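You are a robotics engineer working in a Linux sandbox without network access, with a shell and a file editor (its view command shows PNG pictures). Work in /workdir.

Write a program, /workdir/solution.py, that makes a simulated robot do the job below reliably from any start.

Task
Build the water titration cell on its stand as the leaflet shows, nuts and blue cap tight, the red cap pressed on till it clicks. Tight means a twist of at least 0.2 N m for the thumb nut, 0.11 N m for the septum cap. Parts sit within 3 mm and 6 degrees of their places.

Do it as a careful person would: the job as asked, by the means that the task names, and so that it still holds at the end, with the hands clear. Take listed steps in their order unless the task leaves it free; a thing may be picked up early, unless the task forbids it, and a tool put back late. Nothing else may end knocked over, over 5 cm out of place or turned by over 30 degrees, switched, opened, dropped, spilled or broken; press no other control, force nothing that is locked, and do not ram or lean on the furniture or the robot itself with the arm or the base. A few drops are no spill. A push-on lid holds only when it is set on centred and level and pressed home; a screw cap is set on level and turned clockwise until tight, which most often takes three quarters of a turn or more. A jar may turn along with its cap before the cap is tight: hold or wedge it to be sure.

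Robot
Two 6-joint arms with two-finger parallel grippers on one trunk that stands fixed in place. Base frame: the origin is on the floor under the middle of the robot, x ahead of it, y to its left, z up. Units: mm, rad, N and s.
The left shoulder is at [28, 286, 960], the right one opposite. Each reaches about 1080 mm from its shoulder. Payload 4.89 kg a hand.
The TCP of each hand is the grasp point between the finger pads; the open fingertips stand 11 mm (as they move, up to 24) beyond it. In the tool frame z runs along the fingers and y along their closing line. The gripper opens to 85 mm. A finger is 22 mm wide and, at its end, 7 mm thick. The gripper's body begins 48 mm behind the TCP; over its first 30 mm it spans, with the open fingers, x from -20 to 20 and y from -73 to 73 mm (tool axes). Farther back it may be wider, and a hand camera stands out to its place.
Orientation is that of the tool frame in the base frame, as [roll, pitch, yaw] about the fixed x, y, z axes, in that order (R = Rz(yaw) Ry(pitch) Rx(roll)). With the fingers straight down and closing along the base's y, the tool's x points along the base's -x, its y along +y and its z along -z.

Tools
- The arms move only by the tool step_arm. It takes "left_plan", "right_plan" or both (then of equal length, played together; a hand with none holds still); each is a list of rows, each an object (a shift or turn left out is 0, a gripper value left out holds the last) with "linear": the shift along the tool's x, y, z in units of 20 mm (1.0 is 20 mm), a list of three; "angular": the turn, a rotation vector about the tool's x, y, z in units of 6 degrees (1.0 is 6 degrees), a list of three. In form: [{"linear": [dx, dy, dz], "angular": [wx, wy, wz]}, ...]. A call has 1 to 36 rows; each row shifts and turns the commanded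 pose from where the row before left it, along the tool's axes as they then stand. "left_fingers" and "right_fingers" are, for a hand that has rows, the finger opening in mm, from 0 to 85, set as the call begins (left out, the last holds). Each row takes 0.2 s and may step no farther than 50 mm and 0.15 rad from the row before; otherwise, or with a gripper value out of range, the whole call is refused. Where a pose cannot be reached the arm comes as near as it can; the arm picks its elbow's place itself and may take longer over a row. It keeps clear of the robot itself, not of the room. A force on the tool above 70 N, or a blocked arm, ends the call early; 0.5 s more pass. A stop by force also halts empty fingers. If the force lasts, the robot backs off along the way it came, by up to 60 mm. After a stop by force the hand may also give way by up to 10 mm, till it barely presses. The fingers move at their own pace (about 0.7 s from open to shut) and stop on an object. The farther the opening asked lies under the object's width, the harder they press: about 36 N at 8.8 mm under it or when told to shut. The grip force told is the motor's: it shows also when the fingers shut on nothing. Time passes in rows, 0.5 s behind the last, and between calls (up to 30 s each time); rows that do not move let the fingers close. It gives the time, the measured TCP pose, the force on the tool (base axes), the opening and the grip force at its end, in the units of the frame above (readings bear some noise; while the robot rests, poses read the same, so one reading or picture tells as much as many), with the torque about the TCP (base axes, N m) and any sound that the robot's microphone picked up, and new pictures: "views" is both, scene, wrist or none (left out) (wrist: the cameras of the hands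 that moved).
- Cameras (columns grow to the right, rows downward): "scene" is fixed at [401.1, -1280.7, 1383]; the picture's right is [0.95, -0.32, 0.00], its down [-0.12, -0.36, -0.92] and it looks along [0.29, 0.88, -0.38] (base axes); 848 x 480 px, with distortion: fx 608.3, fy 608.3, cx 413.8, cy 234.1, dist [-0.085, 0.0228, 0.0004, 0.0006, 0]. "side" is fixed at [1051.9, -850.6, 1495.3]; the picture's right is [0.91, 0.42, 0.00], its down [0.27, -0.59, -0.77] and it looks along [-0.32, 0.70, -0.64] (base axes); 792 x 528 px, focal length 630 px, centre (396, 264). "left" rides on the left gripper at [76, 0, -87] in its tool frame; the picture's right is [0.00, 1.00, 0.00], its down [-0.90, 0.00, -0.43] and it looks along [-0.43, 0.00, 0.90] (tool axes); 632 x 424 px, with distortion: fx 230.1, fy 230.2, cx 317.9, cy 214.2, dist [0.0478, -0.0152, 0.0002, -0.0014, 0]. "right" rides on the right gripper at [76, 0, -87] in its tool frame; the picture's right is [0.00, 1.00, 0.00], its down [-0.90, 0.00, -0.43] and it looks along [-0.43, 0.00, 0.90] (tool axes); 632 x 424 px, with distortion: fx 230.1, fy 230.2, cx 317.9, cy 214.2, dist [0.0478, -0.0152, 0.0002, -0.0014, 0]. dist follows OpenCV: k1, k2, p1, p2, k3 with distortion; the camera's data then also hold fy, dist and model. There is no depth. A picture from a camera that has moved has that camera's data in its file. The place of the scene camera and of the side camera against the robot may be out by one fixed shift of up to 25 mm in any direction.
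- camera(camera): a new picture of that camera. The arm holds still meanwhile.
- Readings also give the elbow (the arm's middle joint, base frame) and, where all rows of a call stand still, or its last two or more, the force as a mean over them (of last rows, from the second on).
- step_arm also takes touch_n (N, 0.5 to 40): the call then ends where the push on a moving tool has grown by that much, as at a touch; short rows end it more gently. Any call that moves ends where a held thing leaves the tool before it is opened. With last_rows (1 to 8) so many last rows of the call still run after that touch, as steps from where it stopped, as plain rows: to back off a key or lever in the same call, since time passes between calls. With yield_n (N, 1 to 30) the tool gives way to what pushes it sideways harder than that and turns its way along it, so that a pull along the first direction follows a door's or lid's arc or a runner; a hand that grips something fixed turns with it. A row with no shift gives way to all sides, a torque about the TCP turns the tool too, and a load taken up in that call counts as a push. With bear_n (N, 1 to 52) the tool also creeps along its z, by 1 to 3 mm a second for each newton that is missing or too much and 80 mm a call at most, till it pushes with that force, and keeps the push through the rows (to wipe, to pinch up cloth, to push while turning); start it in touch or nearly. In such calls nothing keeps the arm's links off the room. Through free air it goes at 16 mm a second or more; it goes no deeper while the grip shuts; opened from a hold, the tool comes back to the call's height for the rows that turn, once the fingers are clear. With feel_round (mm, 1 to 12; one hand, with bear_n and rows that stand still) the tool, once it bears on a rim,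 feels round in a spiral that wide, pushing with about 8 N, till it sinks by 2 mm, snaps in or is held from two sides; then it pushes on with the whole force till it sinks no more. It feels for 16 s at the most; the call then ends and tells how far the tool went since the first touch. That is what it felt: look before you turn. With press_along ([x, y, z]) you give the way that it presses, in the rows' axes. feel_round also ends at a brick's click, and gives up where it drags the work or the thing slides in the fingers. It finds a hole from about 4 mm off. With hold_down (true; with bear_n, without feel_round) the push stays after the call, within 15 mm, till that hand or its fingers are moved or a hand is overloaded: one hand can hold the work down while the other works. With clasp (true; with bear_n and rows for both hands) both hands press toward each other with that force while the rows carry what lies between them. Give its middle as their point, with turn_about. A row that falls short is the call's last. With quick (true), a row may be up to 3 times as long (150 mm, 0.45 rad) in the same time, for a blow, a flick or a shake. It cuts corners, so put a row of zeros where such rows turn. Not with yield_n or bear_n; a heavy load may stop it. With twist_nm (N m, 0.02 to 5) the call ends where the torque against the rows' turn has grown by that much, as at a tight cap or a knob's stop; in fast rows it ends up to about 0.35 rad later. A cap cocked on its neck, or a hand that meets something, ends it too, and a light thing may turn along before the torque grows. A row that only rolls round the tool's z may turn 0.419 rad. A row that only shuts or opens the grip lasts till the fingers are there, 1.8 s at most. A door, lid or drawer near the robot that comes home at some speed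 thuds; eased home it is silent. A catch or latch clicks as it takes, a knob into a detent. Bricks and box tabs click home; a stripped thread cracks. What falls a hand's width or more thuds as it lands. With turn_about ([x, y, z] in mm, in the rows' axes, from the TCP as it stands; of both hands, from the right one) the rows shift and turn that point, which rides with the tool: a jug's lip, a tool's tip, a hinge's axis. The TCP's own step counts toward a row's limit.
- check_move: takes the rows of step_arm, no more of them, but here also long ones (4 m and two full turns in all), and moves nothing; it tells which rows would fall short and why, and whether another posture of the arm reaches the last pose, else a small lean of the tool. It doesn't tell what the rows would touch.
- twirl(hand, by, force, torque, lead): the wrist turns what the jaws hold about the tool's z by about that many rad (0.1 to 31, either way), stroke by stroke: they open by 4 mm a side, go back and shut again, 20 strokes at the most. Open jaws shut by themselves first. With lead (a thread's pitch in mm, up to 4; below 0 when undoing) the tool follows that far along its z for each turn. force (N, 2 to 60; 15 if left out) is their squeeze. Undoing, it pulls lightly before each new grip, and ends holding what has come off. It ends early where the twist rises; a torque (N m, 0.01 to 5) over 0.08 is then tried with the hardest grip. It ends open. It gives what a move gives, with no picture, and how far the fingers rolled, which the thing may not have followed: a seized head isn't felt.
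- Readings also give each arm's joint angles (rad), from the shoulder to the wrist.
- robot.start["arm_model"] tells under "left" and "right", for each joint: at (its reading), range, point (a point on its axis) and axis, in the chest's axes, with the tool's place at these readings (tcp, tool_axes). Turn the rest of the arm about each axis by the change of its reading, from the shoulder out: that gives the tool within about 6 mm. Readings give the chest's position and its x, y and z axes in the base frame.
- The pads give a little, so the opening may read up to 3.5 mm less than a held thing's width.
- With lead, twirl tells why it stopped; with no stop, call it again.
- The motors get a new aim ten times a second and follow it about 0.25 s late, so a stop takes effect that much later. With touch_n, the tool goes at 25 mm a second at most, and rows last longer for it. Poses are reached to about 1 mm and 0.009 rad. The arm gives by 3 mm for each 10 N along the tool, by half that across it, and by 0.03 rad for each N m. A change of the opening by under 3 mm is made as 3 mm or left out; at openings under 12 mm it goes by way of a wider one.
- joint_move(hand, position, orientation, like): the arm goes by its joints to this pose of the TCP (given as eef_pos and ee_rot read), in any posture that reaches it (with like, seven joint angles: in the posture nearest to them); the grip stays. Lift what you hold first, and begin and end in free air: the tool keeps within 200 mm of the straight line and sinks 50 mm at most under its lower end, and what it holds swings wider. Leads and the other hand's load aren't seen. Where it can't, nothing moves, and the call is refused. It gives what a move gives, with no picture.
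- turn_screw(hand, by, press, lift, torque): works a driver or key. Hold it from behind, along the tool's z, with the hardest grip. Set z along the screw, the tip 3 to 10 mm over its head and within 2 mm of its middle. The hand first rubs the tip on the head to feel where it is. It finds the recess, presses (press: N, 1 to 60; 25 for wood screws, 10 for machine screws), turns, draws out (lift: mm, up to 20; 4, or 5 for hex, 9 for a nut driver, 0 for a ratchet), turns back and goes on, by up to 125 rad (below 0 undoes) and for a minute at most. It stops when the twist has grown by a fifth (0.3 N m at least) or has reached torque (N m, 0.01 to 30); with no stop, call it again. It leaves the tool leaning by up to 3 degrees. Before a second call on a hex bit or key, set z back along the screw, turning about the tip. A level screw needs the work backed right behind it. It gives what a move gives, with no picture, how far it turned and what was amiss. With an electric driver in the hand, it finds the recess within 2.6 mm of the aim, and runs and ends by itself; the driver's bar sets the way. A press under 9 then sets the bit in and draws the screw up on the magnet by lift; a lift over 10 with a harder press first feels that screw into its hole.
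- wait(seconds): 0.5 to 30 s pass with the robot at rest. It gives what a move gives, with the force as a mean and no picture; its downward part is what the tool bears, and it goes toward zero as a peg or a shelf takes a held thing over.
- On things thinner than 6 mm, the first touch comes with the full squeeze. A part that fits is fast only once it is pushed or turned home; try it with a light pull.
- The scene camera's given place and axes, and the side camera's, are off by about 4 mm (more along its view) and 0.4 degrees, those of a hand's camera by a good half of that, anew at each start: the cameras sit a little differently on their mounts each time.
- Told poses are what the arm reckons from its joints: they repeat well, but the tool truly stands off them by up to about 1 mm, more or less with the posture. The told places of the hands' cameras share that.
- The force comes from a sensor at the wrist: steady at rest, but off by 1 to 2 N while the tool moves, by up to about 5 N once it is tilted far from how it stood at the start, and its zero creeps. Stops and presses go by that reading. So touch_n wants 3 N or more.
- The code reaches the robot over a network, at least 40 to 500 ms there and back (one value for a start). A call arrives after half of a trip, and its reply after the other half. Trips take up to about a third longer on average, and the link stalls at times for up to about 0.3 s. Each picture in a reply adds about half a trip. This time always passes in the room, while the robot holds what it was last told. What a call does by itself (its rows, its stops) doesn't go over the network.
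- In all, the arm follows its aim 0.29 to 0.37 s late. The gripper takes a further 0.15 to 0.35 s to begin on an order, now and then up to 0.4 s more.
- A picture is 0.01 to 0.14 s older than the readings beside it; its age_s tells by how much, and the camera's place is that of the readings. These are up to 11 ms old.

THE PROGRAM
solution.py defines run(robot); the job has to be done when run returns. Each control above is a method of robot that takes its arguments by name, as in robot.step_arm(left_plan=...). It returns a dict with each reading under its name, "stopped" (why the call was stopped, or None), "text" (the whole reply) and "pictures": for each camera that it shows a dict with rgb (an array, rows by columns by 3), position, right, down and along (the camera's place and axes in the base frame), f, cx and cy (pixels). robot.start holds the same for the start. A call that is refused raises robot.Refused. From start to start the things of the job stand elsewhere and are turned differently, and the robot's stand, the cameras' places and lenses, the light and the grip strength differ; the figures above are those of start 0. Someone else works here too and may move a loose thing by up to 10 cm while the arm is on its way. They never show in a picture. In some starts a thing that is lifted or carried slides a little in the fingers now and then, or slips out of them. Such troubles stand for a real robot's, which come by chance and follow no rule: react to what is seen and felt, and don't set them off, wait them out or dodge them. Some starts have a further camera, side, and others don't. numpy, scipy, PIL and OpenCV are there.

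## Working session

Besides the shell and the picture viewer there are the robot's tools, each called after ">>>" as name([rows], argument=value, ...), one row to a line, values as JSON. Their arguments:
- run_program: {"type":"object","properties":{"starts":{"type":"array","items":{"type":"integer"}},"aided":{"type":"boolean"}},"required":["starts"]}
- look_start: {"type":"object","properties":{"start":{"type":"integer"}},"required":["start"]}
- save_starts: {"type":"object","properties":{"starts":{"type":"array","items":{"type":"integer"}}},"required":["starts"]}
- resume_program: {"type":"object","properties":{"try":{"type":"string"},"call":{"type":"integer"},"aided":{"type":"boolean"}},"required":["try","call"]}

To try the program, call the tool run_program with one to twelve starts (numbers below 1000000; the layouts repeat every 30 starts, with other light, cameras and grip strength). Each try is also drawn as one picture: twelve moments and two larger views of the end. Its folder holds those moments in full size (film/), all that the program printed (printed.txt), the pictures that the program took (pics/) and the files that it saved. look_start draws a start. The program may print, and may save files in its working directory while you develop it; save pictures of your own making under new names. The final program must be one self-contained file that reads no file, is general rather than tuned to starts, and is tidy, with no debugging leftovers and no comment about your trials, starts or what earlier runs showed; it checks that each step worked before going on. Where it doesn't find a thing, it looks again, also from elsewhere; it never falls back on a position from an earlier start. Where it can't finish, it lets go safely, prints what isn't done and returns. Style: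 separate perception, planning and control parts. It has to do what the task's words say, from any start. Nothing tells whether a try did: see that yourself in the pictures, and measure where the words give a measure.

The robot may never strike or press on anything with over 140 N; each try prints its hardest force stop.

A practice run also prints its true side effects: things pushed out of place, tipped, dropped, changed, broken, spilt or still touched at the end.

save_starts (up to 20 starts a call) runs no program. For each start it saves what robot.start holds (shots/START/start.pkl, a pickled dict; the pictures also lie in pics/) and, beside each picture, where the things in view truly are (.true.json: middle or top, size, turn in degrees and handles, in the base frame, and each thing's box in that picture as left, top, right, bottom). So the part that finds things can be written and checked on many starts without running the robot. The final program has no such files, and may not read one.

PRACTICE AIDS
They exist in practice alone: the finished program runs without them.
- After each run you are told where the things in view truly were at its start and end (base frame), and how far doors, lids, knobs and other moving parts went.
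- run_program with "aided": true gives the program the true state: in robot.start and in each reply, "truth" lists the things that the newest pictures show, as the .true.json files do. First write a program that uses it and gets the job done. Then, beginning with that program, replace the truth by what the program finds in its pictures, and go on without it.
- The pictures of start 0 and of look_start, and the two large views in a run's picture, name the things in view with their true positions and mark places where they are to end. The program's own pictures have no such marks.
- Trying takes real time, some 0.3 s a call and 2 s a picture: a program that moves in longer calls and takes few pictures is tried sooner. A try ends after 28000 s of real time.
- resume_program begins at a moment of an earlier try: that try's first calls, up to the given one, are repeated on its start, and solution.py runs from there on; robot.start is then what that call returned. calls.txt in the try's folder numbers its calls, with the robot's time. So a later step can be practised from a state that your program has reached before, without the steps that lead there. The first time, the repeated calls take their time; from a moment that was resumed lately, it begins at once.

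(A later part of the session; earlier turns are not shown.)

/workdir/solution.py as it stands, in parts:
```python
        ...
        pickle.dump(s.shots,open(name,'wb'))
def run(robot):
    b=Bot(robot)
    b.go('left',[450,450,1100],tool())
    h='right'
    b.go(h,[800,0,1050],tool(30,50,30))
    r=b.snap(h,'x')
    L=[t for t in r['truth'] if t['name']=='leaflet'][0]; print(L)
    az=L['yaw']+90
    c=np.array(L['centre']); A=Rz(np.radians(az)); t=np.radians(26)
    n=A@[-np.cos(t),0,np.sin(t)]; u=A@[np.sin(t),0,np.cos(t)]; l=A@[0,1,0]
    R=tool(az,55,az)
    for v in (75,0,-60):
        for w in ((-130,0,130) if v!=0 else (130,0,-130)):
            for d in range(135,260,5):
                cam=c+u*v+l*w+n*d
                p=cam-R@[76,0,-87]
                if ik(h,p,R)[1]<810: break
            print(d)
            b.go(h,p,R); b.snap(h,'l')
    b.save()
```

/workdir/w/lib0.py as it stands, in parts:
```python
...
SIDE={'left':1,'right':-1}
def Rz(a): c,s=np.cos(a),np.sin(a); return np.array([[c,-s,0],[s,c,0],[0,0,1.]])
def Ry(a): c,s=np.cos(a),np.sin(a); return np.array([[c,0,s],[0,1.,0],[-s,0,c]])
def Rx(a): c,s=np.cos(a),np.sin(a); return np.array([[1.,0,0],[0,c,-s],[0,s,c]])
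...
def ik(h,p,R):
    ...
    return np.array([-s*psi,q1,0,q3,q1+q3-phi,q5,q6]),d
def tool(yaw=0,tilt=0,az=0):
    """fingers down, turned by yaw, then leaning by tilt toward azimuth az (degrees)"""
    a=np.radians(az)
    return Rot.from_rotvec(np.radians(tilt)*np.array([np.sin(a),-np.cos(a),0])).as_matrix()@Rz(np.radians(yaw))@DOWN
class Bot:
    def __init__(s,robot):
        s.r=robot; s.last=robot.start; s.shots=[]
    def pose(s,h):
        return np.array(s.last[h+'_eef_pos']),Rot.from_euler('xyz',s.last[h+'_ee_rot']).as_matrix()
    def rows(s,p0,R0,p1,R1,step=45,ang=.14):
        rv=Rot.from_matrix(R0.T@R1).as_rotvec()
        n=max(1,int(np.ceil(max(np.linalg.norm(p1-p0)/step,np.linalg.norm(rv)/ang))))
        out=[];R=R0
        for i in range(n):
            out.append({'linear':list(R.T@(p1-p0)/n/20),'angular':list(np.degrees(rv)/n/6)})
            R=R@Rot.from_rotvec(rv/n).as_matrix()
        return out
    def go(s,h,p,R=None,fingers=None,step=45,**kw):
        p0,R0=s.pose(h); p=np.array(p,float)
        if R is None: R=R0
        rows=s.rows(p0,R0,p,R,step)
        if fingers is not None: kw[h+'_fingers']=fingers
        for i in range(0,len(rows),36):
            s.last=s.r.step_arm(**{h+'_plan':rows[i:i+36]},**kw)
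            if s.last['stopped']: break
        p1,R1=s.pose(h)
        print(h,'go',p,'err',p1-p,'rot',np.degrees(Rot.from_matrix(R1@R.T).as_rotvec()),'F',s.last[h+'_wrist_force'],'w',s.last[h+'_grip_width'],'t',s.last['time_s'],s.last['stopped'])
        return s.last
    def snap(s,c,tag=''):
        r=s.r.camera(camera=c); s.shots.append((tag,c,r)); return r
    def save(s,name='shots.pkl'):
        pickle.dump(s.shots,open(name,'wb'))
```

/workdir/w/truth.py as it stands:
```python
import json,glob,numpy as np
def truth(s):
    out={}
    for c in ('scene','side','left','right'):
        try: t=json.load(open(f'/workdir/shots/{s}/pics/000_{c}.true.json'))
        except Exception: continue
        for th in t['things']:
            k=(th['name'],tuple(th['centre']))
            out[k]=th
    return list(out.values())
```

```bash
cd /workdir; cat > w/cam.py <<'E'
import numpy as np,cv2,pickle
def proj(c,P):
    P=np.asarray(P,float)-c['position']
    x,y,z=P@c['right'],P@c['down'],P@c['along']
    z=np.where(z>1,z,1e-3)
    x=x/z;y=y/z
    if 'dist' in c:
        k1,k2,p1,p2,k3=c['dist']; r2=np.minimum(x*x+y*y,3.2); g=1+k1*r2+k2*r2*r2
        x,y=x*g+2*p1*x*y+p2*(r2+2*x*x),y*g+p1*(r2+2*y*y)+2*p2*x*y
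    return np.stack([c['cx']+c['f']*x,c['cy']+c.get('fy',c['f'])*y],-1)
def ray(c,uv):
    uv=np.asarray(uv,float)
    K=np.array([[c['f'],0,c['cx']],[0,c.get('fy',c['f']),c['cy']],[0,0,1]])
    n=cv2.undistortPointsIter(uv.reshape(-1,1,2),K,np.array(c.get('dist',np.zeros(5)),float),None,None,(3,30,1e-9)).reshape(uv.shape)
    d=n[...,:1]*c['right']+n[...,1:]*c['down']+c['along']
    return d/np.linalg.norm(d,axis=-1,keepdims=True)
def onz(c,uv,z):
    d=ray(c,uv); return c['position']+d*((z-c['position'][2])/d[...,2:])
def plane(c,o,ex,ey,w,h,s):
    """picture of the plane through o; ex to the right, ey down; w x h mm at s px/mm"""
    X,Y=np.meshgrid((np.arange(int(w*s))+.5)/s-w/2,(np.arange(int(h*s))+.5)/s-h/2)
    uv=proj(c,np.array(o)+X[...,None]*np.array(ex)+Y[...,None]*np.array(ey)).astype(np.float32)
    return cv2.remap(c['rgb'][:,:,::-1],uv[...,0],uv[...,1],cv2.INTER_CUBIC)
def load(run,name='shots.pkl'):
    return [(t,c,r['pictures'][c]) for t,c,r in pickle.load(open(f'/workdir/runs/{run}/{name}','rb'))]
E
python3 -c "
import sys; sys.path.insert(0,'w')
from cam import *; from lib0 import *
S=load('006_start26')
c=np.array([1036,77,873.]); A=Rz(np.radians(-6)); t=np.radians(26)
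u=A@[np.sin(t),0,np.cos(t)]; l=A@[0,1,0]
ims=[plane(s[2],c,-l,-u,430,310,3.6) for s in S]
def g(x): return np.clip(x.astype(float)*235/np.percentile(x[300:800,500:1200],90),0,255).astype(np.uint8)
cv2.imwrite('w/a.png',g(ims[5])); cv2.imwrite('w/b.png',g(ims[8]))
"
```

```text
(no output)
```

View /workdir/w/a.png

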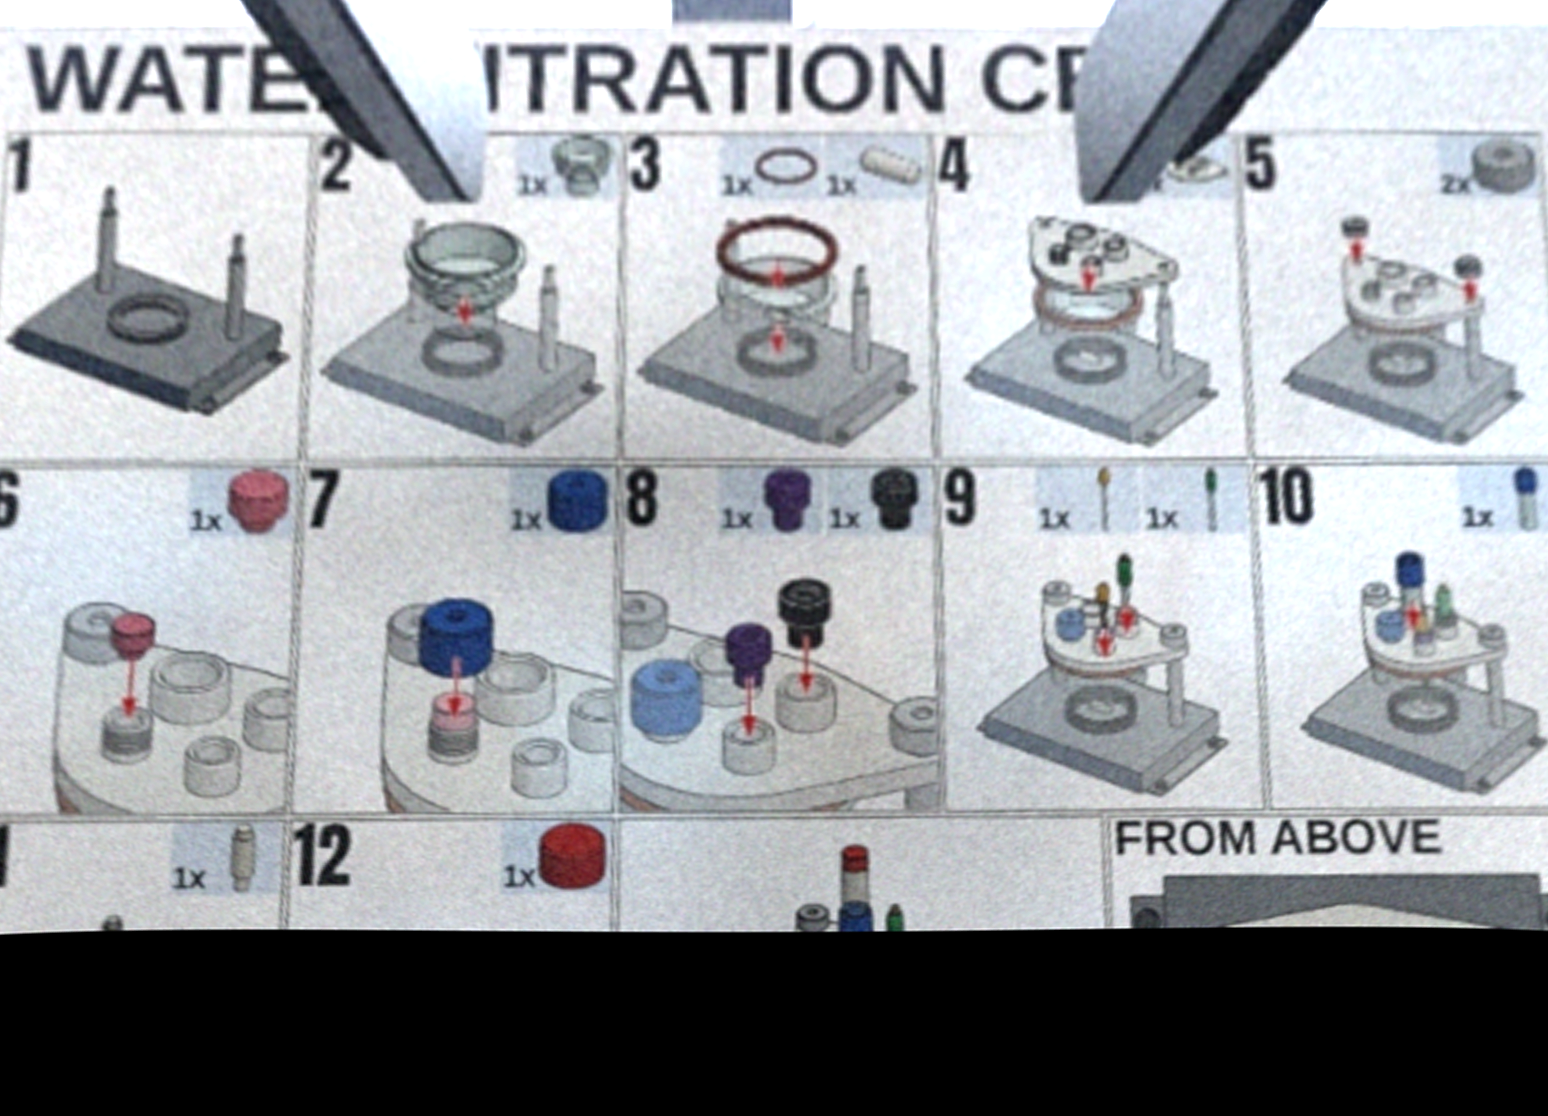

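```bash
cd /workdir; python3 -c "
import cv2
a=cv2.imread('w/b.png'); cv2.imwrite('w/b.png',a[640:])"
```

```text
(no output)
```

View /workdir/w/b.png

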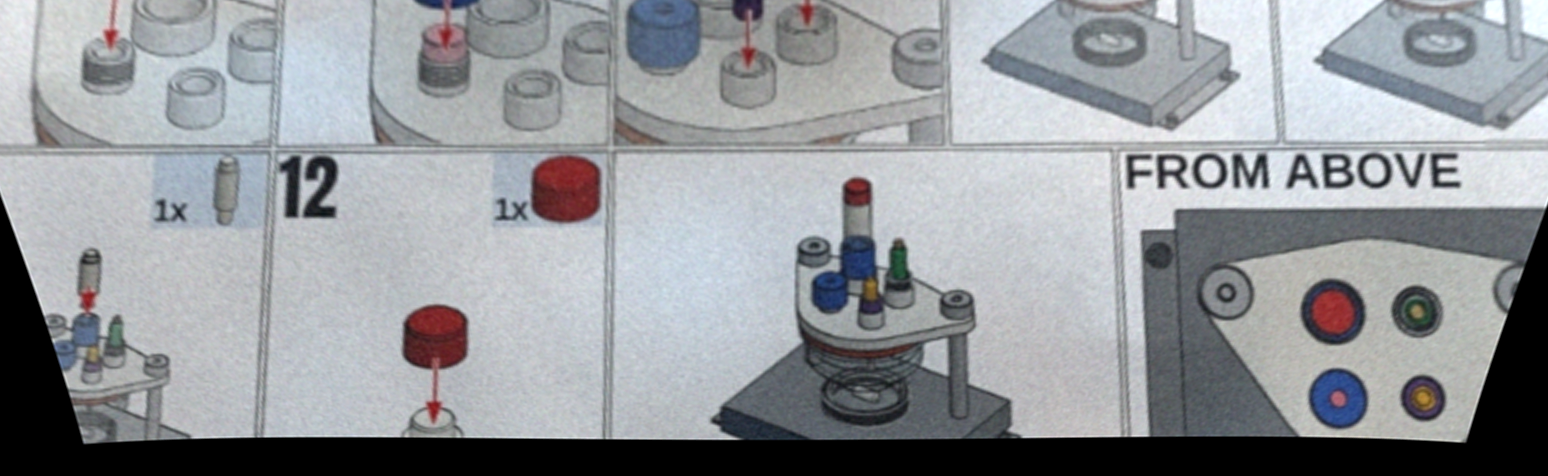

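```bash
cd /workdir; python3 -c "
import pickle,cv2,numpy as np
rows=[]
for s in range(30):
    d=pickle.load(open(f'shots/{s}/start.pkl','rb'))
    r=[]
    for c in ('left','right'):
        im=d['pictures'][c]['rgb'][:,:,::-1].copy()
        g=cv2.cvtColor(im,6).astype(np.float32)
        gx=np.hypot(cv2.Sobel(g,5,1,0),cv2.Sobel(g,5,0,1)); gb=cv2.GaussianBlur(g,(0,0),2); gy=np.hypot(cv2.Sobel(gb,5,1,0),cv2.Sobel(gb,5,0,1))
        sh=np.percentile(gx,99.5)/np.percentile(gy,99.5); n=np.median(np.abs(g-cv2.medianBlur(g,3))[20:100,100:250]); n=np.std((g-cv2.GaussianBlur(g,(0,0),2))[30:80,120:200])
        r.append((round(float(sh),2),round(float(n),1),int(g[200:300,250:380].mean())))
        if c=='right':
            cr=im[140:380,190:500].copy(); cv2.putText(cr,str(s),(5,20),0,.7,(0,255,255),2); rows.append(cr)
    print(s,r,end=' | ')
cv2.imwrite('w/a.png',np.vstack([np.hstack(rows[i:i+6]) for i in range(0,30,6)]))
"
```

```text
0 [(1.9, 0.7, 179), (2.58, 2.3, 165)] | 1 [(2.2, 1.3, 177), (2.34, 0.7, 198)] | 2 [(2.4, 0.7, 167), (2.34, 0.9, 183)] | 3 [(2.34, 1.0, 159), (1.98, 1.2, 172)] | 4 [(1.93, 1.6, 110), (2.2, 1.8, 138)] | 5 [(2.11, 0.7, 186), (2.12, 2.1, 184)] | 6 [(2.18, 1.9, 139), (2.12, 1.1, 160)] | 7 [(2.33, 0.8, 168), (2.39, 1.7, 173)] | 8 [(2.66, 1.3, 176), (2.35, 1.2, 162)] | 9 [(2.04, 1.0, 164), (2.32, 0.9, 208)] | 10 [(2.31, 0.8, 152), (2.02, 1.7, 148)] | 11 [(2.25, 0.8, 135), (1.99, 1.1, 136)] | 12 [(2.16, 5.3, 123), (2.06, 2.9, 150)] | 13 [(2.57, 0.8, 170), (2.05, 1.3, 158)] | 14 [(1.75, 0.6, 190), (2.52, 1.4, 147)] | 15 [(2.46, 1.8, 178), (2.25, 0.7, 156)] | 16 [(2.64, 4.8, 166), (2.3, 0.9, 190)] | 17 [(2.09, 1.1, 148), (2.03, 1.6, 163)] | 18 [(2.39, 0.8, 204), (2.43, 5.2, 172)] | 19 [(2.51, 6.0, 175), (2.33, 1.9, 163)] | 20 [(1.75, 8.8, 162), (2.11,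 1.4, 156)] | 21 [(2.4, 0.9, 163), (2.49, 1.5, 154)] | 22 [(2.29, 0.7, 164), (2.44, 1.2, 200)] | 23 [(2.19, 2.1, 171), (1.99, 1.3, 171)] | 24 [(2.02, 1.0, 134), (1.85, 1.2, 146)] | 25 [(1.95, 1.7, 107), (2.34, 1.8, 165)] | 26 [(2.59, 1.9, 166), (2.17, 2.0, 161)] | 27 [(2.13, 2.1, 199), (1.85, 0.9, 190)] | 28 [(2.06, 1.6, 138), (1.75, 2.3, 141)] | 29 [(1.87, 1.4, 167), (1.82, 1.8, 164)] | 
```

View /workdir/w/a.png

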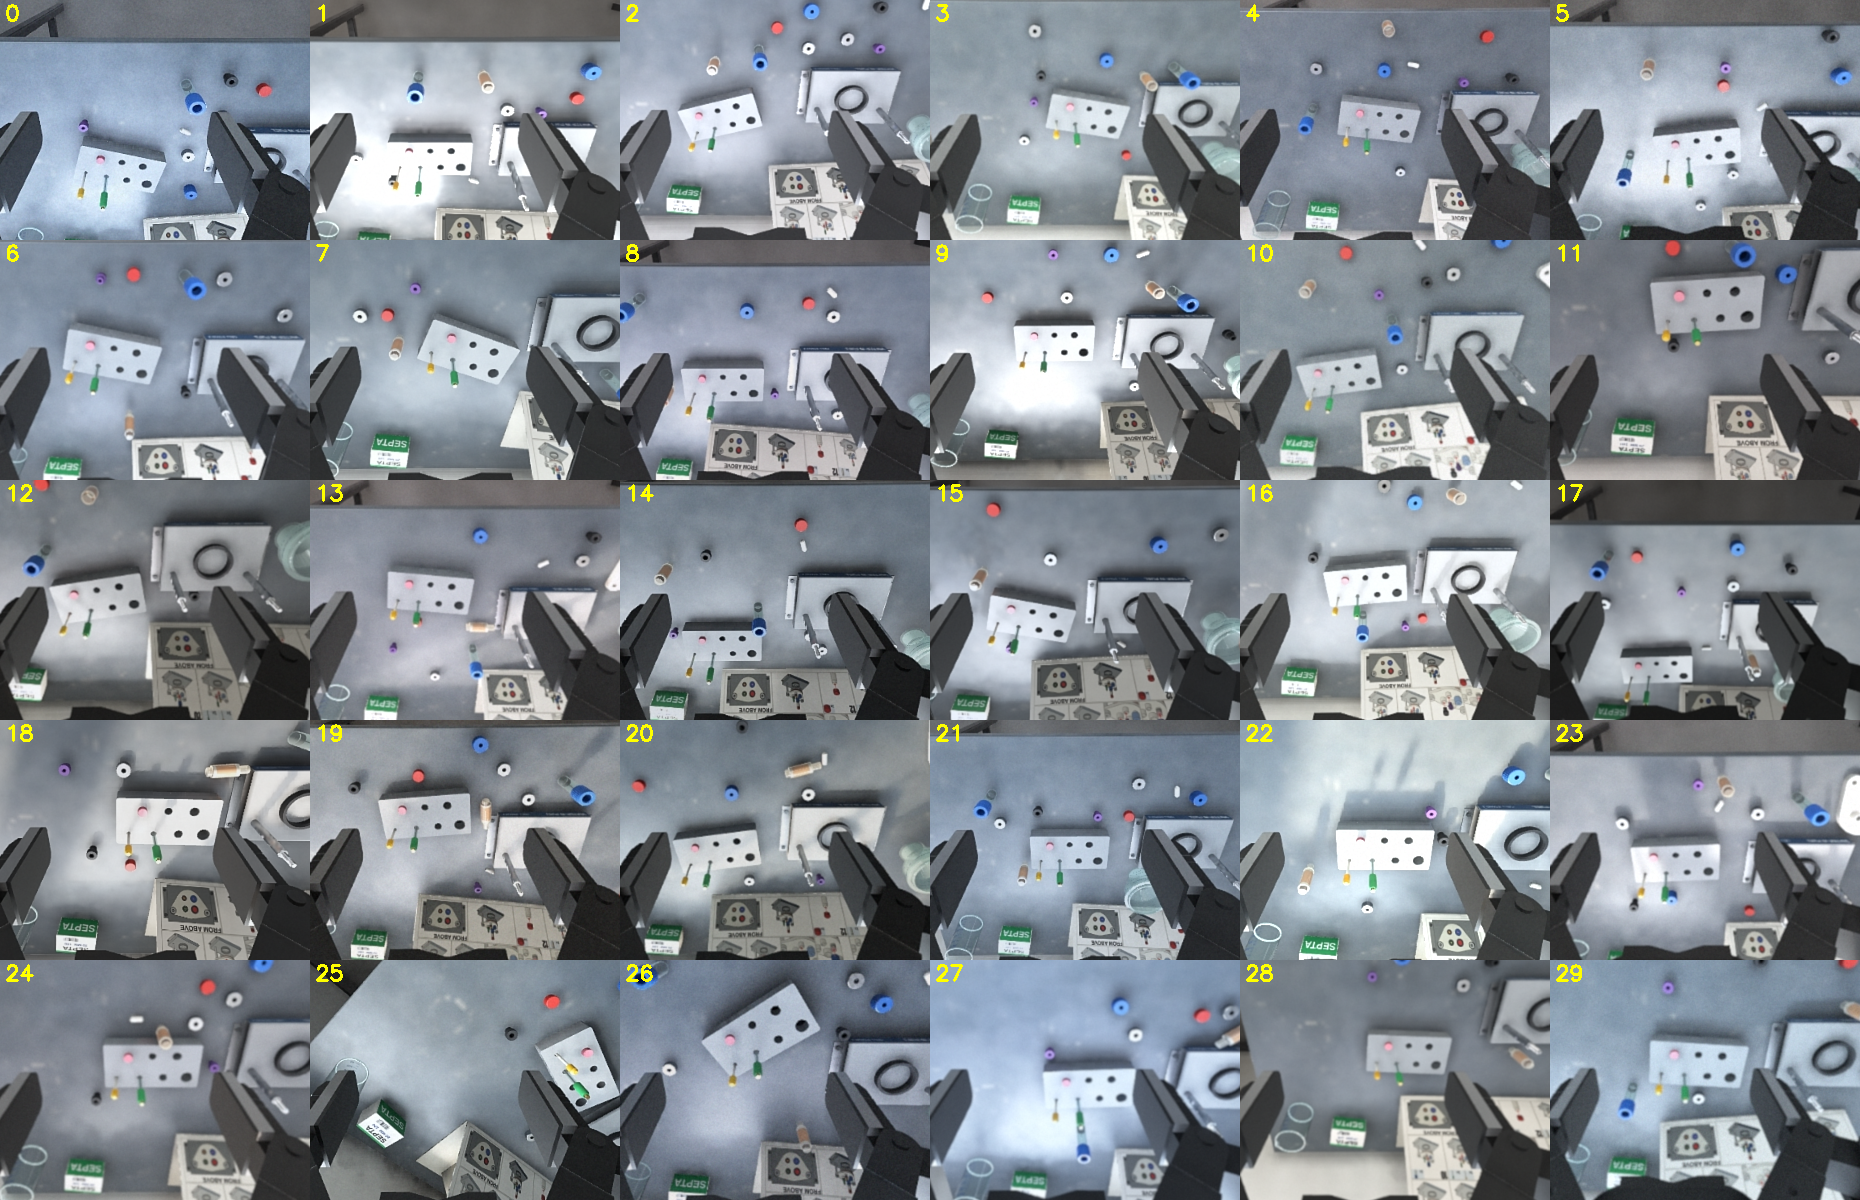

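```bash
cd /workdir; cat > w/exp3.py <<'E'
def run(robot):
    b=Bot(robot)
    T=robot.start['truth']
    h='right'
    b.go('left',[450,450,1100],tool())
    R=tool()
    b.go(h,[720,-560,800],R)
    for w in (85,60,40,25,12,0):
        b.go(h,[720,-560,772],R,fingers=w)
        r=robot.wait(seconds=1); f0=r['right_wrist_force'][2]
        r=b.go(h,[720,-560,740],R,touch_n=4,step=2)
        r=b.last=robot.wait(seconds=1)
        print('W',w,r['right_grip_width'],r['right_eef_pos'],r['right_wrist_force'][2]-f0)
        r=b.last=robot.step_arm(right_plan=[{'linear':[0,0,.15]},{},{},{}])
        print('W+3',w,r['right_grip_width'],r['right_eef_pos'],r['right_wrist_force'][2]-f0)
        if w==0:
            print(r['text'])
            for k in range(3):
                r=b.last=robot.step_arm(right_plan=[{},{},{}])
                print('still',r['right_eef_pos'],r['right_wrist_force'][2]-f0)
        b.go(h,[720,-560,772],R)
    # do small steps add up?
    for k in range(8):
        r=b.last=robot.step_arm(right_plan=[{'linear':[0.01,0,0]},{}]); print('small',r['right_eef_pos'],r['right_ee_rot'],r['time_s'])
    for k in range(3):
        r=b.last=robot.step_arm(right_plan=[{}]); print('zero',r['right_eef_pos'],r['right_ee_rot'],r['time_s'])
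    for k in range(4):
        r=b.last=robot.step_arm(right_plan=[{'linear':[0,0,-1 if k%2==0 else 1]}]); print('updown',r['right_eef_pos'],r['right_ee_rot'],r['time_s'])
        r=b.last=robot.wait(seconds=1); print('  wait',r['right_eef_pos'],r['right_ee_rot'],r['time_s'])
    print(robot.check_move(right_plan=[{'linear':[-30,0,0]}]))
E
cat w/lib0.py w/exp3.py > solution.py; sed -i 's/^def run(robot):/def run(robot):/' solution.py; python3 -c "
import sys; sys.path.insert(0,'w')
from truth import *
for t in truth(2): print(t['name'],t['centre'],t['yaw'])"
```

```text
titration cell [907.0, 165.0, 780.0] -128.0
cell stirrer [612.0, 85.0, 745.0] -175.0
seal ring [898.0, 346.0, 744.0] -1.0
cell cover [700.0, 281.0, 752.0] 119.0
septum [866.0, -381.0, 771.0] -74.0
electrode bush [618.0, -7.0, 752.0] 53.0
bored stopper [702.0, 11.0, 751.0] 163.0
indicator electrode [905.0, -346.0, 794.0] -74.0
drain tube [917.0, -391.0, 788.0] -74.0
generator electrode [710.0, -242.0, 783.0] 137.0
drying tube [733.0, -337.0, 775.0] 98.0
thumb nut [683.0, -56.0, 747.0] -10.0
thumb nut [703.0, -135.0, 747.0] 140.0
septum cap [625.0, -139.0, 750.0] -55.0
drying tube cap [660.0, -205.0, 746.0] 167.0
```

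>>> run_program(starts=[2], aided=true)

```text
start 2: the program ran to its end; ended at 90 s after 61 calls; force stops 0; side effects: none; picture: runs/007_start2/film.png
truly, at the start (base frame, mm): titration cell middle [907.0, 165.0, 780.0], turned -128.0 degrees; cell stirrer middle [612.0, 85.0, 745.0], turned -175.0 degrees; seal ring middle [898.0, 346.0, 744.0], turned -1.0 degrees; cell cover middle [700.0, 281.0, 752.0], turned 119.0 degrees; septum middle [866.0, -381.0, 771.0], turned -74.0 degrees; electrode bush middle [618.0, -7.0, 752.0], turned 53.0 degrees; bored stopper middle [702.0, 11.0, 751.0], turned 163.0 degrees; indicator electrode middle [905.0, -346.0, 794.0], turned -74.0 degrees; drain tube middle [917.0, -391.0, 788.0], turned -74.0 degrees; generator electrode middle [710.0, -242.0, 783.0], turned 137.0 degrees; drying tube middle [733.0, -337.0, 775.0], turned 98.0 degrees; thumb nut middle [683.0, -56.0, 747.0], turned -10.0 degrees; thumb nut middle [703.0, -135.0, 747.0], turned 140.0 degrees; septum cap middle [625.0, -139.0, 750.0], turned -55.0 degrees; drying tube cap middle [660.0, -205.0, 746.0], turned 167.0 degrees
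truly, at the end (base frame, mm): titration cell middle [907.0, 165.0, 780.0], turned -128.0 degrees; cell stirrer middle [612.0, 85.0, 745.0], turned -175.0 degrees; seal ring middle [898.0, 346.0, 744.0], turned -1.0 degrees; cell cover middle [700.0, 281.0, 752.0], turned 119.0 degrees; septum middle [866.0, -381.0, 771.0], turned -74.0 degrees; electrode bush middle [618.0, -7.0, 752.0], turned 53.0 degrees; bored stopper middle [702.0, 11.0, 751.0], turned 163.0 degrees; indicator electrode middle [905.0, -346.0, 794.0], turned -74.0 degrees; drain tube middle [917.0, -391.0, 788.0], turned -74.0 degrees; generator electrode middle [710.0, -242.0, 783.0], turned 137.0 degrees; drying tube middle [733.0, -337.0, 775.0], turned 98.0 degrees; thumb nut middle [683.0, -56.0, 747.0], turned -10.0 degrees; thumb nut middle [703.0, -135.0, 747.0], turned 140.0 degrees; septum cap middle [625.0, -139.0, 750.0], turned -55.0 degrees; drying tube cap middle [660.0, -205.0, 746.0], turned 167.0 degrees; electrode holder middle [876.0, -330.0, 755.0], turned -74.0 degrees
e from here)', 'right hand would fall short': 'row 1 (row 1: joint 3 at its end (1 is at the shoulder); short by 342.0 mm and 0.0 rad; no clear posture reaches the last pose from here)', 'truth': [{'name': 'titration cell', 'centre': [907.0, 165.0, 780.0], 'size': [108.0, 108.0, 81.0], 'yaw': -128.0, 'tilt': 0, 'foot_top_z': [740.0, 821.0]}, {'name': 'cell stirrer', 'centre': [612.0, 85.0, 745.0], 'size': [25.0, 9.0, 9.0], 'yaw': -175.0, 'tilt': 0, 'foot_top_z': [740.0, 749.0]}, {'name': 'seal ring', 'centre': [898.0, 346.0, 744.0], 'size': [110.0, 110.0, 8.0], 'yaw': -1.0, 'tilt': 0, 'foot_top_z': [740.0, 748.0]}, {'name': 'cell cover', 'centre': [700.0, 281.0, 752.0], 'size': [172.0, 112.0, 24.0], 'yaw': 119.0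, 'tilt': 0, 'foot_top_z': [740.0, 764.0]}, {'name': 'septum', 'centre': [866.0, -381.0, 771.0], 'size': [17.0, 17.0, 14.0], 'yaw': -74.0, 'tilt': 0, 'foot_top_z': [764.0, 778.0]}, {'name': 'electrode bush', 'centre': [618.0, -7.0, 752.0], 'size': [22.0, 22.0, 24.0], 'yaw': 53.0, 'tilt': 0, 'foot_top_z': [740.0, 764.0]}, {'name': 'bored stopper', 'centre': [702.0, 11.0, 751.0], 'size': [19.0, 19.0, 22.0], 'yaw': 163.0, 'tilt': 0, 'foot_top_z': [740.0, 762.0]}, {'name': 'indicator electrode', 'centre': [905.0, -346.0, 794.0], 'size': [14.0, 14.0, 101.0], 'yaw': -74.0, 'tilt': 0, 'foot_top_z': [744.0, 845.0]}, {'name': 'drain tube', 'centre': [917.0, -391.0, 788.0], 'size': [12.0, 12.0, 88.0], 'yaw': -74.0, 'tilt': 2, 'foot_top_z': [744.0, 832.0]}, {'name': 'generator electrode', 'centre': [710.0, -242.0, 783.0], 'size': [28.0, 28.0, 86.0], 'yaw': 137.0, 'tilt': 0, 'foot_top_z': [740.0, 826.0]}, {'name': 'drying tube', 'centre': [733.0, -337.0, 775.0], 'size': [22.0, 22.0, 70.0], 'yaw': 98.0, 'tilt': 0, 'foot_top_z': [740.0, 810.0]}, {'name': 'thumb nut', 'centre': [683.0, -56.0, 747.0], 'size': [26.0, 26.0, 15.0], 'yaw': -10.0, 'tilt': 0, 'foot_top_z': [740.0, 755.0]}, {'name': 'thumb nut', 'centre': [703.0, -135.0, 747.0], 'size': [26.0, 26.0, 15.0], 'yaw': 140.0, 'tilt': 0, 'foot_top_z': [740.0, 755.0]}, {'name': 'septum cap', 'centre': [625.0, -139.0, 750.0], 'size': [28.0, 28.0, 20.0], 'yaw': -55.0, 'tilt': 0, 'foot_top_z': [740.0, 759.0]}, {'name': 'drying tube cap', 'centre': [660.0, -205.0, 746.0], 'size': [23.0, 23.0, 13.0], 'yaw': 167.0, 'tilt': 0, 'foot_top_z': [740.0, 753.0]}, {'name': 'electrode holder', 'centre': [876.0, -330.0, 755.0], 'size': [184.0, 96.0, 30.0], 'yaw': -74.0, 'tilt': 0, 'foot_top_z': [740.0, 770.0]}], 'pictures': {}}
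```

```bash
cd /workdir; cut -c1-220 runs/007_start2/printed.txt | grep -v "^right go \[ *720. -560.  772" | grep -v "^left_"
```

```text
left go [ 450.  450. 1100.] err [-0.1  0.2 -0.4] rot [-0.21 -0.11  0.03] F [0.2, -0.7, -0.2] w 85.0 t 2.2 None
right go [ 720. -560.  800.] err [ 0.3 -0.1  0.2] rot [0.09 0.   0.03] F [0.2, 0.3, 0.6] w 85.0 t 5.1 None
right go [ 720. -560.  740.] err [-0.1  0.2 10.9] rot [-0.03 -0.    0.03] F [-0.2, 0.2, 0.9] w 85.0 t 11.2 stopped in row 14 (right hand): the force on the tool changed by as much as was asked; the commanded pose now lie
W 85 85.0 [719.9, -559.8, 750.9] 0.0
W+3 85 85.0 [720.0, -559.9, 750.8] 6.199999999999999
right go [ 720. -560.  740.] err [ 0.2 -0.2 19.2] rot [-0.03 -0.    0.03] F [0.2, 0.0, 1.2] w 60.5 t 21.0 stopped in row 9 (right hand): the force on the tool changed by as much as was asked; the commanded pose now lies 
W 60 60.5 [720.2, -560.2, 759.2] 0.8999999999999999
W+3 60 60.5 [720.2, -560.3, 759.1] 7.0
right go [ 720. -560.  740.] err [-0.2  0.2 22.7] rot [-0.03 -0.    0.03] F [0.3, 0.3, 0.3] w 40.6 t 30.4 stopped in row 7 (right hand): the force on the tool changed by as much as was asked; the commanded pose now lies 
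W 40 40.6 [719.8, -559.8, 762.7] 0.8999999999999999
W+3 40 40.6 [719.8, -559.8, 762.6] 7.1000000000000005
right go [ 720. -560.  740.] err [ 0.6 -0.4 24. ] rot [-0.03 -0.    0.03] F [0.4, 0.2, 0.7] w 25.4 t 39.8 stopped in row 7 (right hand): the force on the tool changed by as much as was asked; the commanded pose now lies 
W 25 25.4 [720.7, -560.5, 764.0] 1.7999999999999998
W+3 25 25.4 [720.7, -560.5, 764.0] 8.0
right go [ 720. -560.  740.] err [ 0.5 -0.2 24.6] rot [-0.03 -0.    0.03] F [0.2, -0.3, 0.8] w 12.5 t 49.0 stopped in row 6 (right hand): the force on the tool changed by as much as was asked; the commanded pose now lies
W 12 12.5 [720.5, -560.2, 764.6] 0.6000000000000001
W+3 12 12.5 [720.5, -560.2, 764.6] 7.1000000000000005
right go [ 720. -560.  740.] err [ 0.6  0.2 23.9] rot [-0.02  0.   -0.49] F [-0.1, 0.6, 0.7] w 0.0 t 58.4 stopped in row 7 (right hand): the force on the tool changed by as much as was asked; the commanded pose now lies 
W 0 0.0 [720.6, -559.8, 763.9] 1.1
W+3 0 0.0 [720.6, -559.8, 763.9] 7.4
time_s: 61.6
right_eef_pos: [720.6, -559.8, 763.9]
right_ee_rot: [3.141, 0.0, 3.141]
right_wrist_force: [-1.5, 0.9, 6.4]
right_mean force: [-1.69, 0.98, 6.41]
right_torque: [-0.06, 0.07, 0.01]
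right_grip_width: 0.0
right_grip_force: 32.3
right_joint angles: [-0.408, 0.721, 0.0, 1.621, 2.342, 1.571, -0.408]
right_elbow: [320.1, -524.9, 1278.9]
right joints allow a turn about the tool's z of: [3.316, -2.618]
chest position: [-0.2, 0.1, 959.9]
chest axes: [[1.0, 0.0, 0.0002], [0.0, 1.0, -0.0001], [-0.0002, 0.0001, 1.0]]
still [720.6, -559.8, 763.9] 7.7
still [720.6, -559.8, 763.9] 7.6
still [720.6, -559.8, 763.9] 7.5
small [719.8, -560.7, 769.0] [3.141, 0.0, 3.141] 67.8
small [719.8, -560.7, 769.0] [3.141, 0.0, 3.141] 69.0
small [719.1, -560.2, 769.1] [3.141, 0.0, 3.141] 70.2
small [719.1, -560.2, 769.0] [3.141, 0.0, 3.141] 71.3
small [718.5, -560.7, 769.1] [3.141, 0.0, 3.141] 72.5
small [718.5, -560.7, 769.1] [3.141, 0.0, 3.141] 73.7
small [718.5, -560.6, 769.1] [3.141, 0.0, 3.141] 74.9
small [718.5, -560.6, 769.1] [3.141, 0.0, 3.141] 76.0
zero [718.5, -560.6, 769.1] [3.141, 0.0, 3.141] 77.0
zero [718.5, -560.6, 769.1] [3.141, 0.0, 3.141] 78.0
zero [718.5, -560.7, 769.1] [3.141, 0.0, 3.141] 78.9
updown [718.3, -560.2, 789.2] [3.141, 0.0, 3.141] 79.9
  wait [718.4, -560.3, 789.1] [3.141, 0.0, 3.141] 81.5
updown [718.6, -560.5, 769.6] [3.141, 0.0, 3.141] 82.5
  wait [718.5, -560.4, 769.5] [3.141, 0.0, 3.141] 84.1
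updown [717.9, -560.4, 788.7] [3.141, 0.0, 3.141] 85.0
  wait [717.9, -560.4, 788.6] [3.141, 0.0, 3.141] 86.8
updown [718.4, -560.5, 769.3] [3.141, 0.0, 3.141] 87.7
  wait [718.3, -560.5, 769.2] [3.141, 0.0, 3.141] 89.3
{'stopped': None, 'text': 'right hand would fall short: row 1 (row 1: joint 3 at its end (1 is at the shoulder); short by 342.0 mm and 0.0 rad; no clear posture reaches the last pose from here)', 'right hand would fall s
```

```bash
cd /workdir; grep "stopped in row" runs/007_start2/printed.txt | cut -c100- | head -2
python3 - <<'E'
s=open('w/lib0.py').read()
i=s.index('class Bot:')
s=s[:i]+'''LOG=open('log.txt','w') if __name__!='lib0' else None
def log(*a): print(*a,file=LOG,flush=True)
def tip(w): return float(np.interp(w,[0,12,25,40,60,72,85],[24,24.6,24,22.7,19.2,15.8,10.9]))
class Bot:
    def __init__(s,robot):
        s.r=robot; s.last=robot.start; s.shots=[]
        s.cmd={h:s.pose(h) for h in SIDE}
    def pose(s,h):
        return np.array(s.last[h+'_eef_pos']),Rot.from_euler('xyz',s.last[h+'_ee_rot']).as_matrix()
    def rows(s,p0,R0,p1,R1,step=45,ang=.14):
        rv=Rot.from_matrix(R0.T@R1).as_rotvec()
        n=max(1,int(np.ceil(max(np.linalg.norm(p1-p0)/step,np.linalg.norm(rv)/ang))))
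        out=[];R=R0
        for i in range(n):
            out.append({'linear':list(R.T@(p1-p0)/n/20),'angular':list(np.degrees(rv)/n/6)})
            R=R@Rot.from_rotvec(rv/n).as_matrix()
        return out
    def go(s,h,p=None,R=None,fingers=None,step=45,still=0,**kw):
        p0,R0=s.cmd[h]
        p=p0 if p is None else np.array(p,float)
        if R is None: R=R0
        q=ik(h,p,R)
        if q[0] is None or q[1]>816: log('UNREACHABLE',q)
        rows=s.rows(p0,R0,p,R,step)+[{}]*still
        if fingers is not None: kw[h+'_fingers']=fingers
        for i in range(0,len(rows),36):
            s.last=s.r.step_arm(**{h+'_plan':rows[i:i+36]},**kw)
            if s.last['stopped']: break
        p1,R1=s.pose(h)
        s.cmd[h]=(p1,R1) if s.last['stopped'] else (p,R)
        log(h,'go',p,'err',p1-p,'rot',np.degrees(Rot.from_matrix(R1@R.T).as_rotvec()),'F',s.last[h+'_wrist_force'],'T',s.last[h+'_torque'],'w',s.last[h+'_grip_width'],s.last[h+'_grip_force'],'t',s.last['time_s'],s.last['stopped'] or '',[v for k,v in s.last.items() if 'sound' in k or 'hear' in k] or '')
        return s.last
    def snap(s,c,tag=''):
        r=s.r.camera(camera=c); r['state']={k:v for k,v in s.last.items() if k not in('pictures','text')}; s.shots.append((tag,c,r)); return r
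    def save(s,name='shots.pkl'):
        pickle.dump(s.shots,open(name,'wb'))
'''
open('w/lib0.py','w').write(s)
E
cat > w/exp4.py <<'E'
def run(robot):
    b=Bot(robot)
    T={t['name']:t for t in robot.start['truth']}
    h='right'
    S=np.array([560,-40,930.])
    d=np.array([np.cos(np.radians(-65)),np.sin(np.radians(-65)),0])
    # left: tool z horizontal along d, camera on top (rolled by 15 deg)
    Rl=np.column_stack([[0,0,1],np.cross(d,[0,0,1]),d])@Rz(np.radians(-20))
    pl=S-d*85-Rl@[76,0,-87]
    log(ik('left',pl,Rl))
    b.go('left',[450,300,1050],tool(-65,45,-65)@Rz(np.radians(-80)),fingers=0)
    b.go('left',[450,200,950],Rl)
    b.go('left',pl,Rl)
    log(b.last['left_joint angles'])
    for name,dia,top,depth,yaw in [('cell stirrer',9,749,7.5,5),('electrode bush',22,764,7,20),('bored stopper',19,762,7,20),('thumb nut',26,755,7,20),('septum cap',28,759,8,20),('drying tube cap',23,753,7,20),('generator electrode',28,826,12,20),('drying tube',22,810,16,20),('septum',17,778,5,0),('indicator electrode',14,845,20,20),('drain tube',12,832,12,20)]:
        c=np.array(T[name]['centre']); R=tool(yaw)
        log('==',name)
        z=top-depth+tip(dia)
        b.go(h,[c[0],c[1],960],R,fingers=dia+16)
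        b.go(h,[c[0]+20,c[1],top+tip(dia)+12],R); b.snap(h,name+' above')
        b.go(h,[c[0],c[1],top+tip(dia)+12],R)
        b.go(h,[c[0],c[1],z],R)
        b.go(h,fingers=dia-3,still=4)
        b.snap(h,name+' grip')
        b.go(h,[c[0],c[1],z+40],R,step=15)
        b.go(h,[c[0],c[1],1000],R)
        b.snap(h,name+' held')
        half=T[name]['size'][2]/2
        off=z-c[2]
        Rs=tool(25+90+0) if 0 else tool(-65+180-180)
        Rs=tool(115) # camera on the far side
        b.go(h,S+[0,0,off+30]+d*10,Rs)
        b.go(h,S+[0,0,off]+d*max(0,half-20),Rs); b.snap('left',name+' side')
        Rb=tool(115,55,115)
        b.go(h,S+d*10-Rb[:,2]*(off+half),Rb); b.snap('left',name+' below')
        b.go(h,S+[0,0,off+60]+d*30,Rs)
        b.go(h,[c[0],c[1],1000],R)
        b.go(h,[c[0],c[1],z+30],R)
        b.go(h,[c[0],c[1],z+.5],R,step=10)
        b.go(h,fingers=dia+16,still=3)
        b.go(h,[c[0],c[1],960],R)
        b.save()
E
cat w/lib0.py w/exp4.py > solution.py
python3 -c "
import sys; sys.path.insert(0,'w')
from lib0 import *
S=np.array([560,-40,930.])
d=np.array([np.cos(np.radians(-65)),np.sin(np.radians(-65)),0])
for roll in (-20,20,-40,40):
  Rl=np.column_stack([[0,0,1],np.cross(d,[0,0,1]),d])@Rz(np.radians(roll))
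  pl=S-d*85-Rl@[76,0,-87]
  print(roll,pl,ik('left',pl,Rl),ik('left',np.array([450,200,950.]),Rl))
for a in (-80,80): print(ik('left',np.array([450,300,1050.]),tool(-65,45,-65)@Rz(np.radians(a))))
print(ik('right',S,tool(115)),ik('right',S,tool(115,55,115)))
"
```

```text
 t 11.2 stopped in row 14 (right hand): the force on the tool changed by as much as was asked; the commanded pose now lies on the row's line, as far along as the tool got
t 21.0 stopped in row 9 (right hand): the force on the tool changed by as much as was asked; the commanded pose now lies on the row's line, as far along as the tool got
-20 [537.29 -52.8  858.58] (array([ 0.29,  1.11,  0.  ,  1.9 ,  4.58,  0.73, -2.79]), np.float64(476.96494431519534)) (array([-0.48,  0.11,  0.  ,  2.47,  1.01,  0.05,  0.35]), np.float64(270.0572601322969))
20 [584.4  -30.83 858.58] (array([0.22, 1.13, 0.  , 1.81, 4.51, 0.66, 2.79]), np.float64(504.37962872913636)) (array([-0.48,  0.11,  0.  ,  2.47,  1.01,  0.05, -0.35]), np.float64(270.0572601322969))
-40 [516.57 -62.46 871.78] (array([ 0.33,  1.08,  0.  ,  1.95,  4.59,  0.77, -2.44]), np.float64(460.6898184634574)) (array([-0.48,  0.11,  0.  ,  2.47,  1.01,  0.05,  0.7 ]), np.float64(270.0572601322969))
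40 [605.12 -21.17 871.78] (array([0.19, 1.1 , 0.  , 1.79, 4.46, 0.63, 2.44]), np.float64(512.636989657641)) (array([-0.48,  0.11,  0.  ,  2.47,  1.01,  0.05, -0.7 ]), np.float64(270.0572601322969))
(array([-0.54, -0.45,  0.  ,  2.31,  1.75,  0.79, -0.32]), np.float64(331.93473473532265))
(array([-0.54, -0.45,  0.  ,  2.31,  1.75,  0.79, -3.12]), np.float64(331.93473473532265))
(array([ 0.43,  0.4 ,  0.  ,  1.65,  2.05,  1.57, -1.57]), np.float64(555.5879185269612)) (array([ 0.11,  0.47,  0.  ,  1.72,  1.77,  0.68, -2.1 ]), np.float64(533.084263639405))
```

```bash
cd /workdir; python3 - <<'E'
s=open('w/lib0.py').read()
s=s.replace("def tool(",'''def fk(h,q):
    s=SIDE[h]; A=Rz(-s*q[0]); phi=q[1]+q[3]-q[4]
    w=np.array([425*np.sin(q[1])+392*np.sin(q[1]+q[3])+100*np.cos(phi),-s*134,425*np.cos(q[1])+392*np.cos(q[1]+q[3])-100*np.sin(phi)])
    R=A@Ry(phi)@Rx(s*q[5])@Ry(q[6])@np.array([[-1,0,0],[0,0,-s],[0,-s,0.]])
    return np.array([60,420*s,960.])+A@w+242*R[:,2],R
def tool(''',1)
s=s.replace("    def snap(",'''    def goq(s,h,p,R,fingers=None):
        p=np.array(p,float); q0=ik(h,*s.cmd[h])[0]; q1=ik(h,p,R)[0]
        n=int(np.abs(q1-q0).max()/.1)+2
        rows=[];a=s.cmd[h]
        for i in range(1,n+1):
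            c=fk(h,q0+(q1-q0)*i/n); rows+=s.rows(*a,*c); a=c
        kw={} if fingers is None else {h+'_fingers':fingers}
        for i in range(0,len(rows),36):
            s.last=s.r.step_arm(**{h+'_plan':rows[i:i+36]},**kw)
        s.cmd[h]=(p,R); log('goq',s.pose(h)[0]-p,s.last['stopped'])
    def snap(''',1)
open('w/lib0.py','w').write(s)
s=open('w/exp4.py').read()
s=s.replace("[560,-40,930.]","[720,-60,1040.]").replace("-65))","-50))").replace("115","130")
s=s.replace("""    b.go('left',[450,300,1050],tool(-65,45,-65)@Rz(np.radians(-80)),fingers=0)
    b.go('left',[450,200,950],Rl)
    b.go('left',pl,Rl)""","""    b.go('right',[650,-400,1100],tool())
    b.goq('left',pl,Rl,fingers=0)""")
s=s.replace("b.go(h,[c[0],c[1],960],R,fingers=dia+16)","b.go(h,[c[0],c[1],900],R,fingers=dia+16)")
open('w/exp4.py','w').write(s)
E
python3 -c "
import sys; sys.path.insert(0,'w')
from lib0 import *
S=np.array([720,-60,1040.])
d=np.array([np.cos(np.radians(-50)),np.sin(np.radians(-50)),0])
for roll in (-20,20):
  Rl=np.column_stack([[0,0,1],np.cross(d,[0,0,1]),d])@Rz(np.radians(roll))
  pl=S-d*85-Rl@[76,0,-87]
  print(roll,pl,ik('left',pl,Rl),fk('left',ik('left',pl,Rl)[0])[0])
print(ik('right',S,tool(130)),ik('right',S,tool(130,55,130)))
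"
```

```text
-20 [701.37 -78.24 968.58] (array([ 0.34,  0.97,  0.  ,  1.6 ,  4.14,  1.04, -2.79]), np.float64(569.4741381885035)) [701.37 -78.24 968.58]
20 [741.2  -44.82 968.58] (array([0.26, 1.  , 0.  , 1.54, 4.11, 0.96, 2.79]), np.float64(587.1873876218926)) [741.2  -44.82 968.58]
(array([ 0.32,  0.62,  0.  ,  1.  ,  1.63,  1.57, -1.95]), np.float64(716.2235097576287)) (array([ 0.09,  0.9 ,  0.  ,  0.62,  0.84,  0.83, -2.45]), np.float64(778.5580562050089))
```

```bash
cd /workdir; python3 - <<'E'
s=open('w/exp4.py').read()
s=s.replace("""    b.goq('left',pl,Rl,fingers=0)""","""    q=ik('left',pl,Rl)[0]; q[0]-=.75; park=fk('left',q)
    b.goq('left',*park,fingers=0)""")
s=s.replace("""        b.go(h,S+[0,0,off+30]+d*10,Rs)
""","""        b.go(h,S+[0,0,off+30]+d*60,Rs)
        b.goq('left',pl,Rl)
""")
s=s.replace("""        b.go(h,S+[0,0,off+60]+d*30,Rs)
""","""        b.goq('left',*park)
        b.go(h,S+[0,0,off]+d*30,Rs)
""")
open('w/exp4.py','w').write(s)
E
cat w/lib0.py w/exp4.py > solution.py
```

```text
(no output)
```

>>> run_program(starts=[2], aided=true)

```text
start 2: the program ran to its end; ended at 446 s after 255 calls; force stops 1, the hardest at 92 N; side effects: none; picture: runs/008_start2/film.png
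truly, at the start (base frame, mm): titration cell middle [907.0, 165.0, 780.0], turned -128.0 degrees; cell stirrer middle [612.0, 85.0, 745.0], turned -175.0 degrees; seal ring middle [898.0, 346.0, 744.0], turned -1.0 degrees; cell cover middle [700.0, 281.0, 752.0], turned 119.0 degrees; septum middle [866.0, -381.0, 771.0], turned -74.0 degrees; electrode bush middle [618.0, -7.0, 752.0], turned 53.0 degrees; bored stopper middle [702.0, 11.0, 751.0], turned 163.0 degrees; indicator electrode middle [905.0, -346.0, 794.0], turned -74.0 degrees; drain tube middle [917.0, -391.0, 788.0], turned -74.0 degrees; generator electrode middle [710.0, -242.0, 783.0], turned 137.0 degrees; drying tube middle [733.0, -337.0, 775.0], turned 98.0 degrees; thumb nut middle [683.0, -56.0, 747.0], turned -10.0 degrees; thumb nut middle [703.0, -135.0, 747.0], turned 140.0 degrees; septum cap middle [625.0, -139.0, 750.0], turned -55.0 degrees; drying tube cap middle [660.0, -205.0, 746.0], turned 167.0 degrees
truly, at the end (base frame, mm): titration cell middle [907.0, 165.0, 780.0], turned -128.0 degrees; cell stirrer middle [612.0, 85.0, 745.0], turned -175.0 degrees; seal ring middle [898.0, 346.0, 744.0], turned -1.0 degrees; cell cover middle [700.0, 281.0, 752.0], turned 119.0 degrees; septum middle [866.0, -381.0, 771.0], turned -74.0 degrees; electrode bush middle [618.0, -7.0, 752.0], turned 54.0 degrees; bored stopper middle [702.0, 11.0, 751.0], turned 162.0 degrees; indicator electrode middle [905.0, -346.0, 794.0], turned -74.0 degrees; drain tube middle [917.0, -391.0, 788.0], turned -74.0 degrees; generator electrode middle [730.0, -238.0, 753.0], turned -124.0 degrees; drying tube middle [733.0, -337.0, 775.0], turned 98.0 degrees; thumb nut middle [683.0, -56.0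, 747.0], turned -10.0 degrees; thumb nut middle [704.0, -135.0, 747.0], turned 133.0 degrees; septum cap middle [625.0, -139.0, 750.0], turned -55.0 degrees; drying tube cap middle [660.0, -204.0, 746.0], turned 168.0 degrees; electrode holder middle [876.0, -330.0, 755.0], turned -74.0 degrees
```

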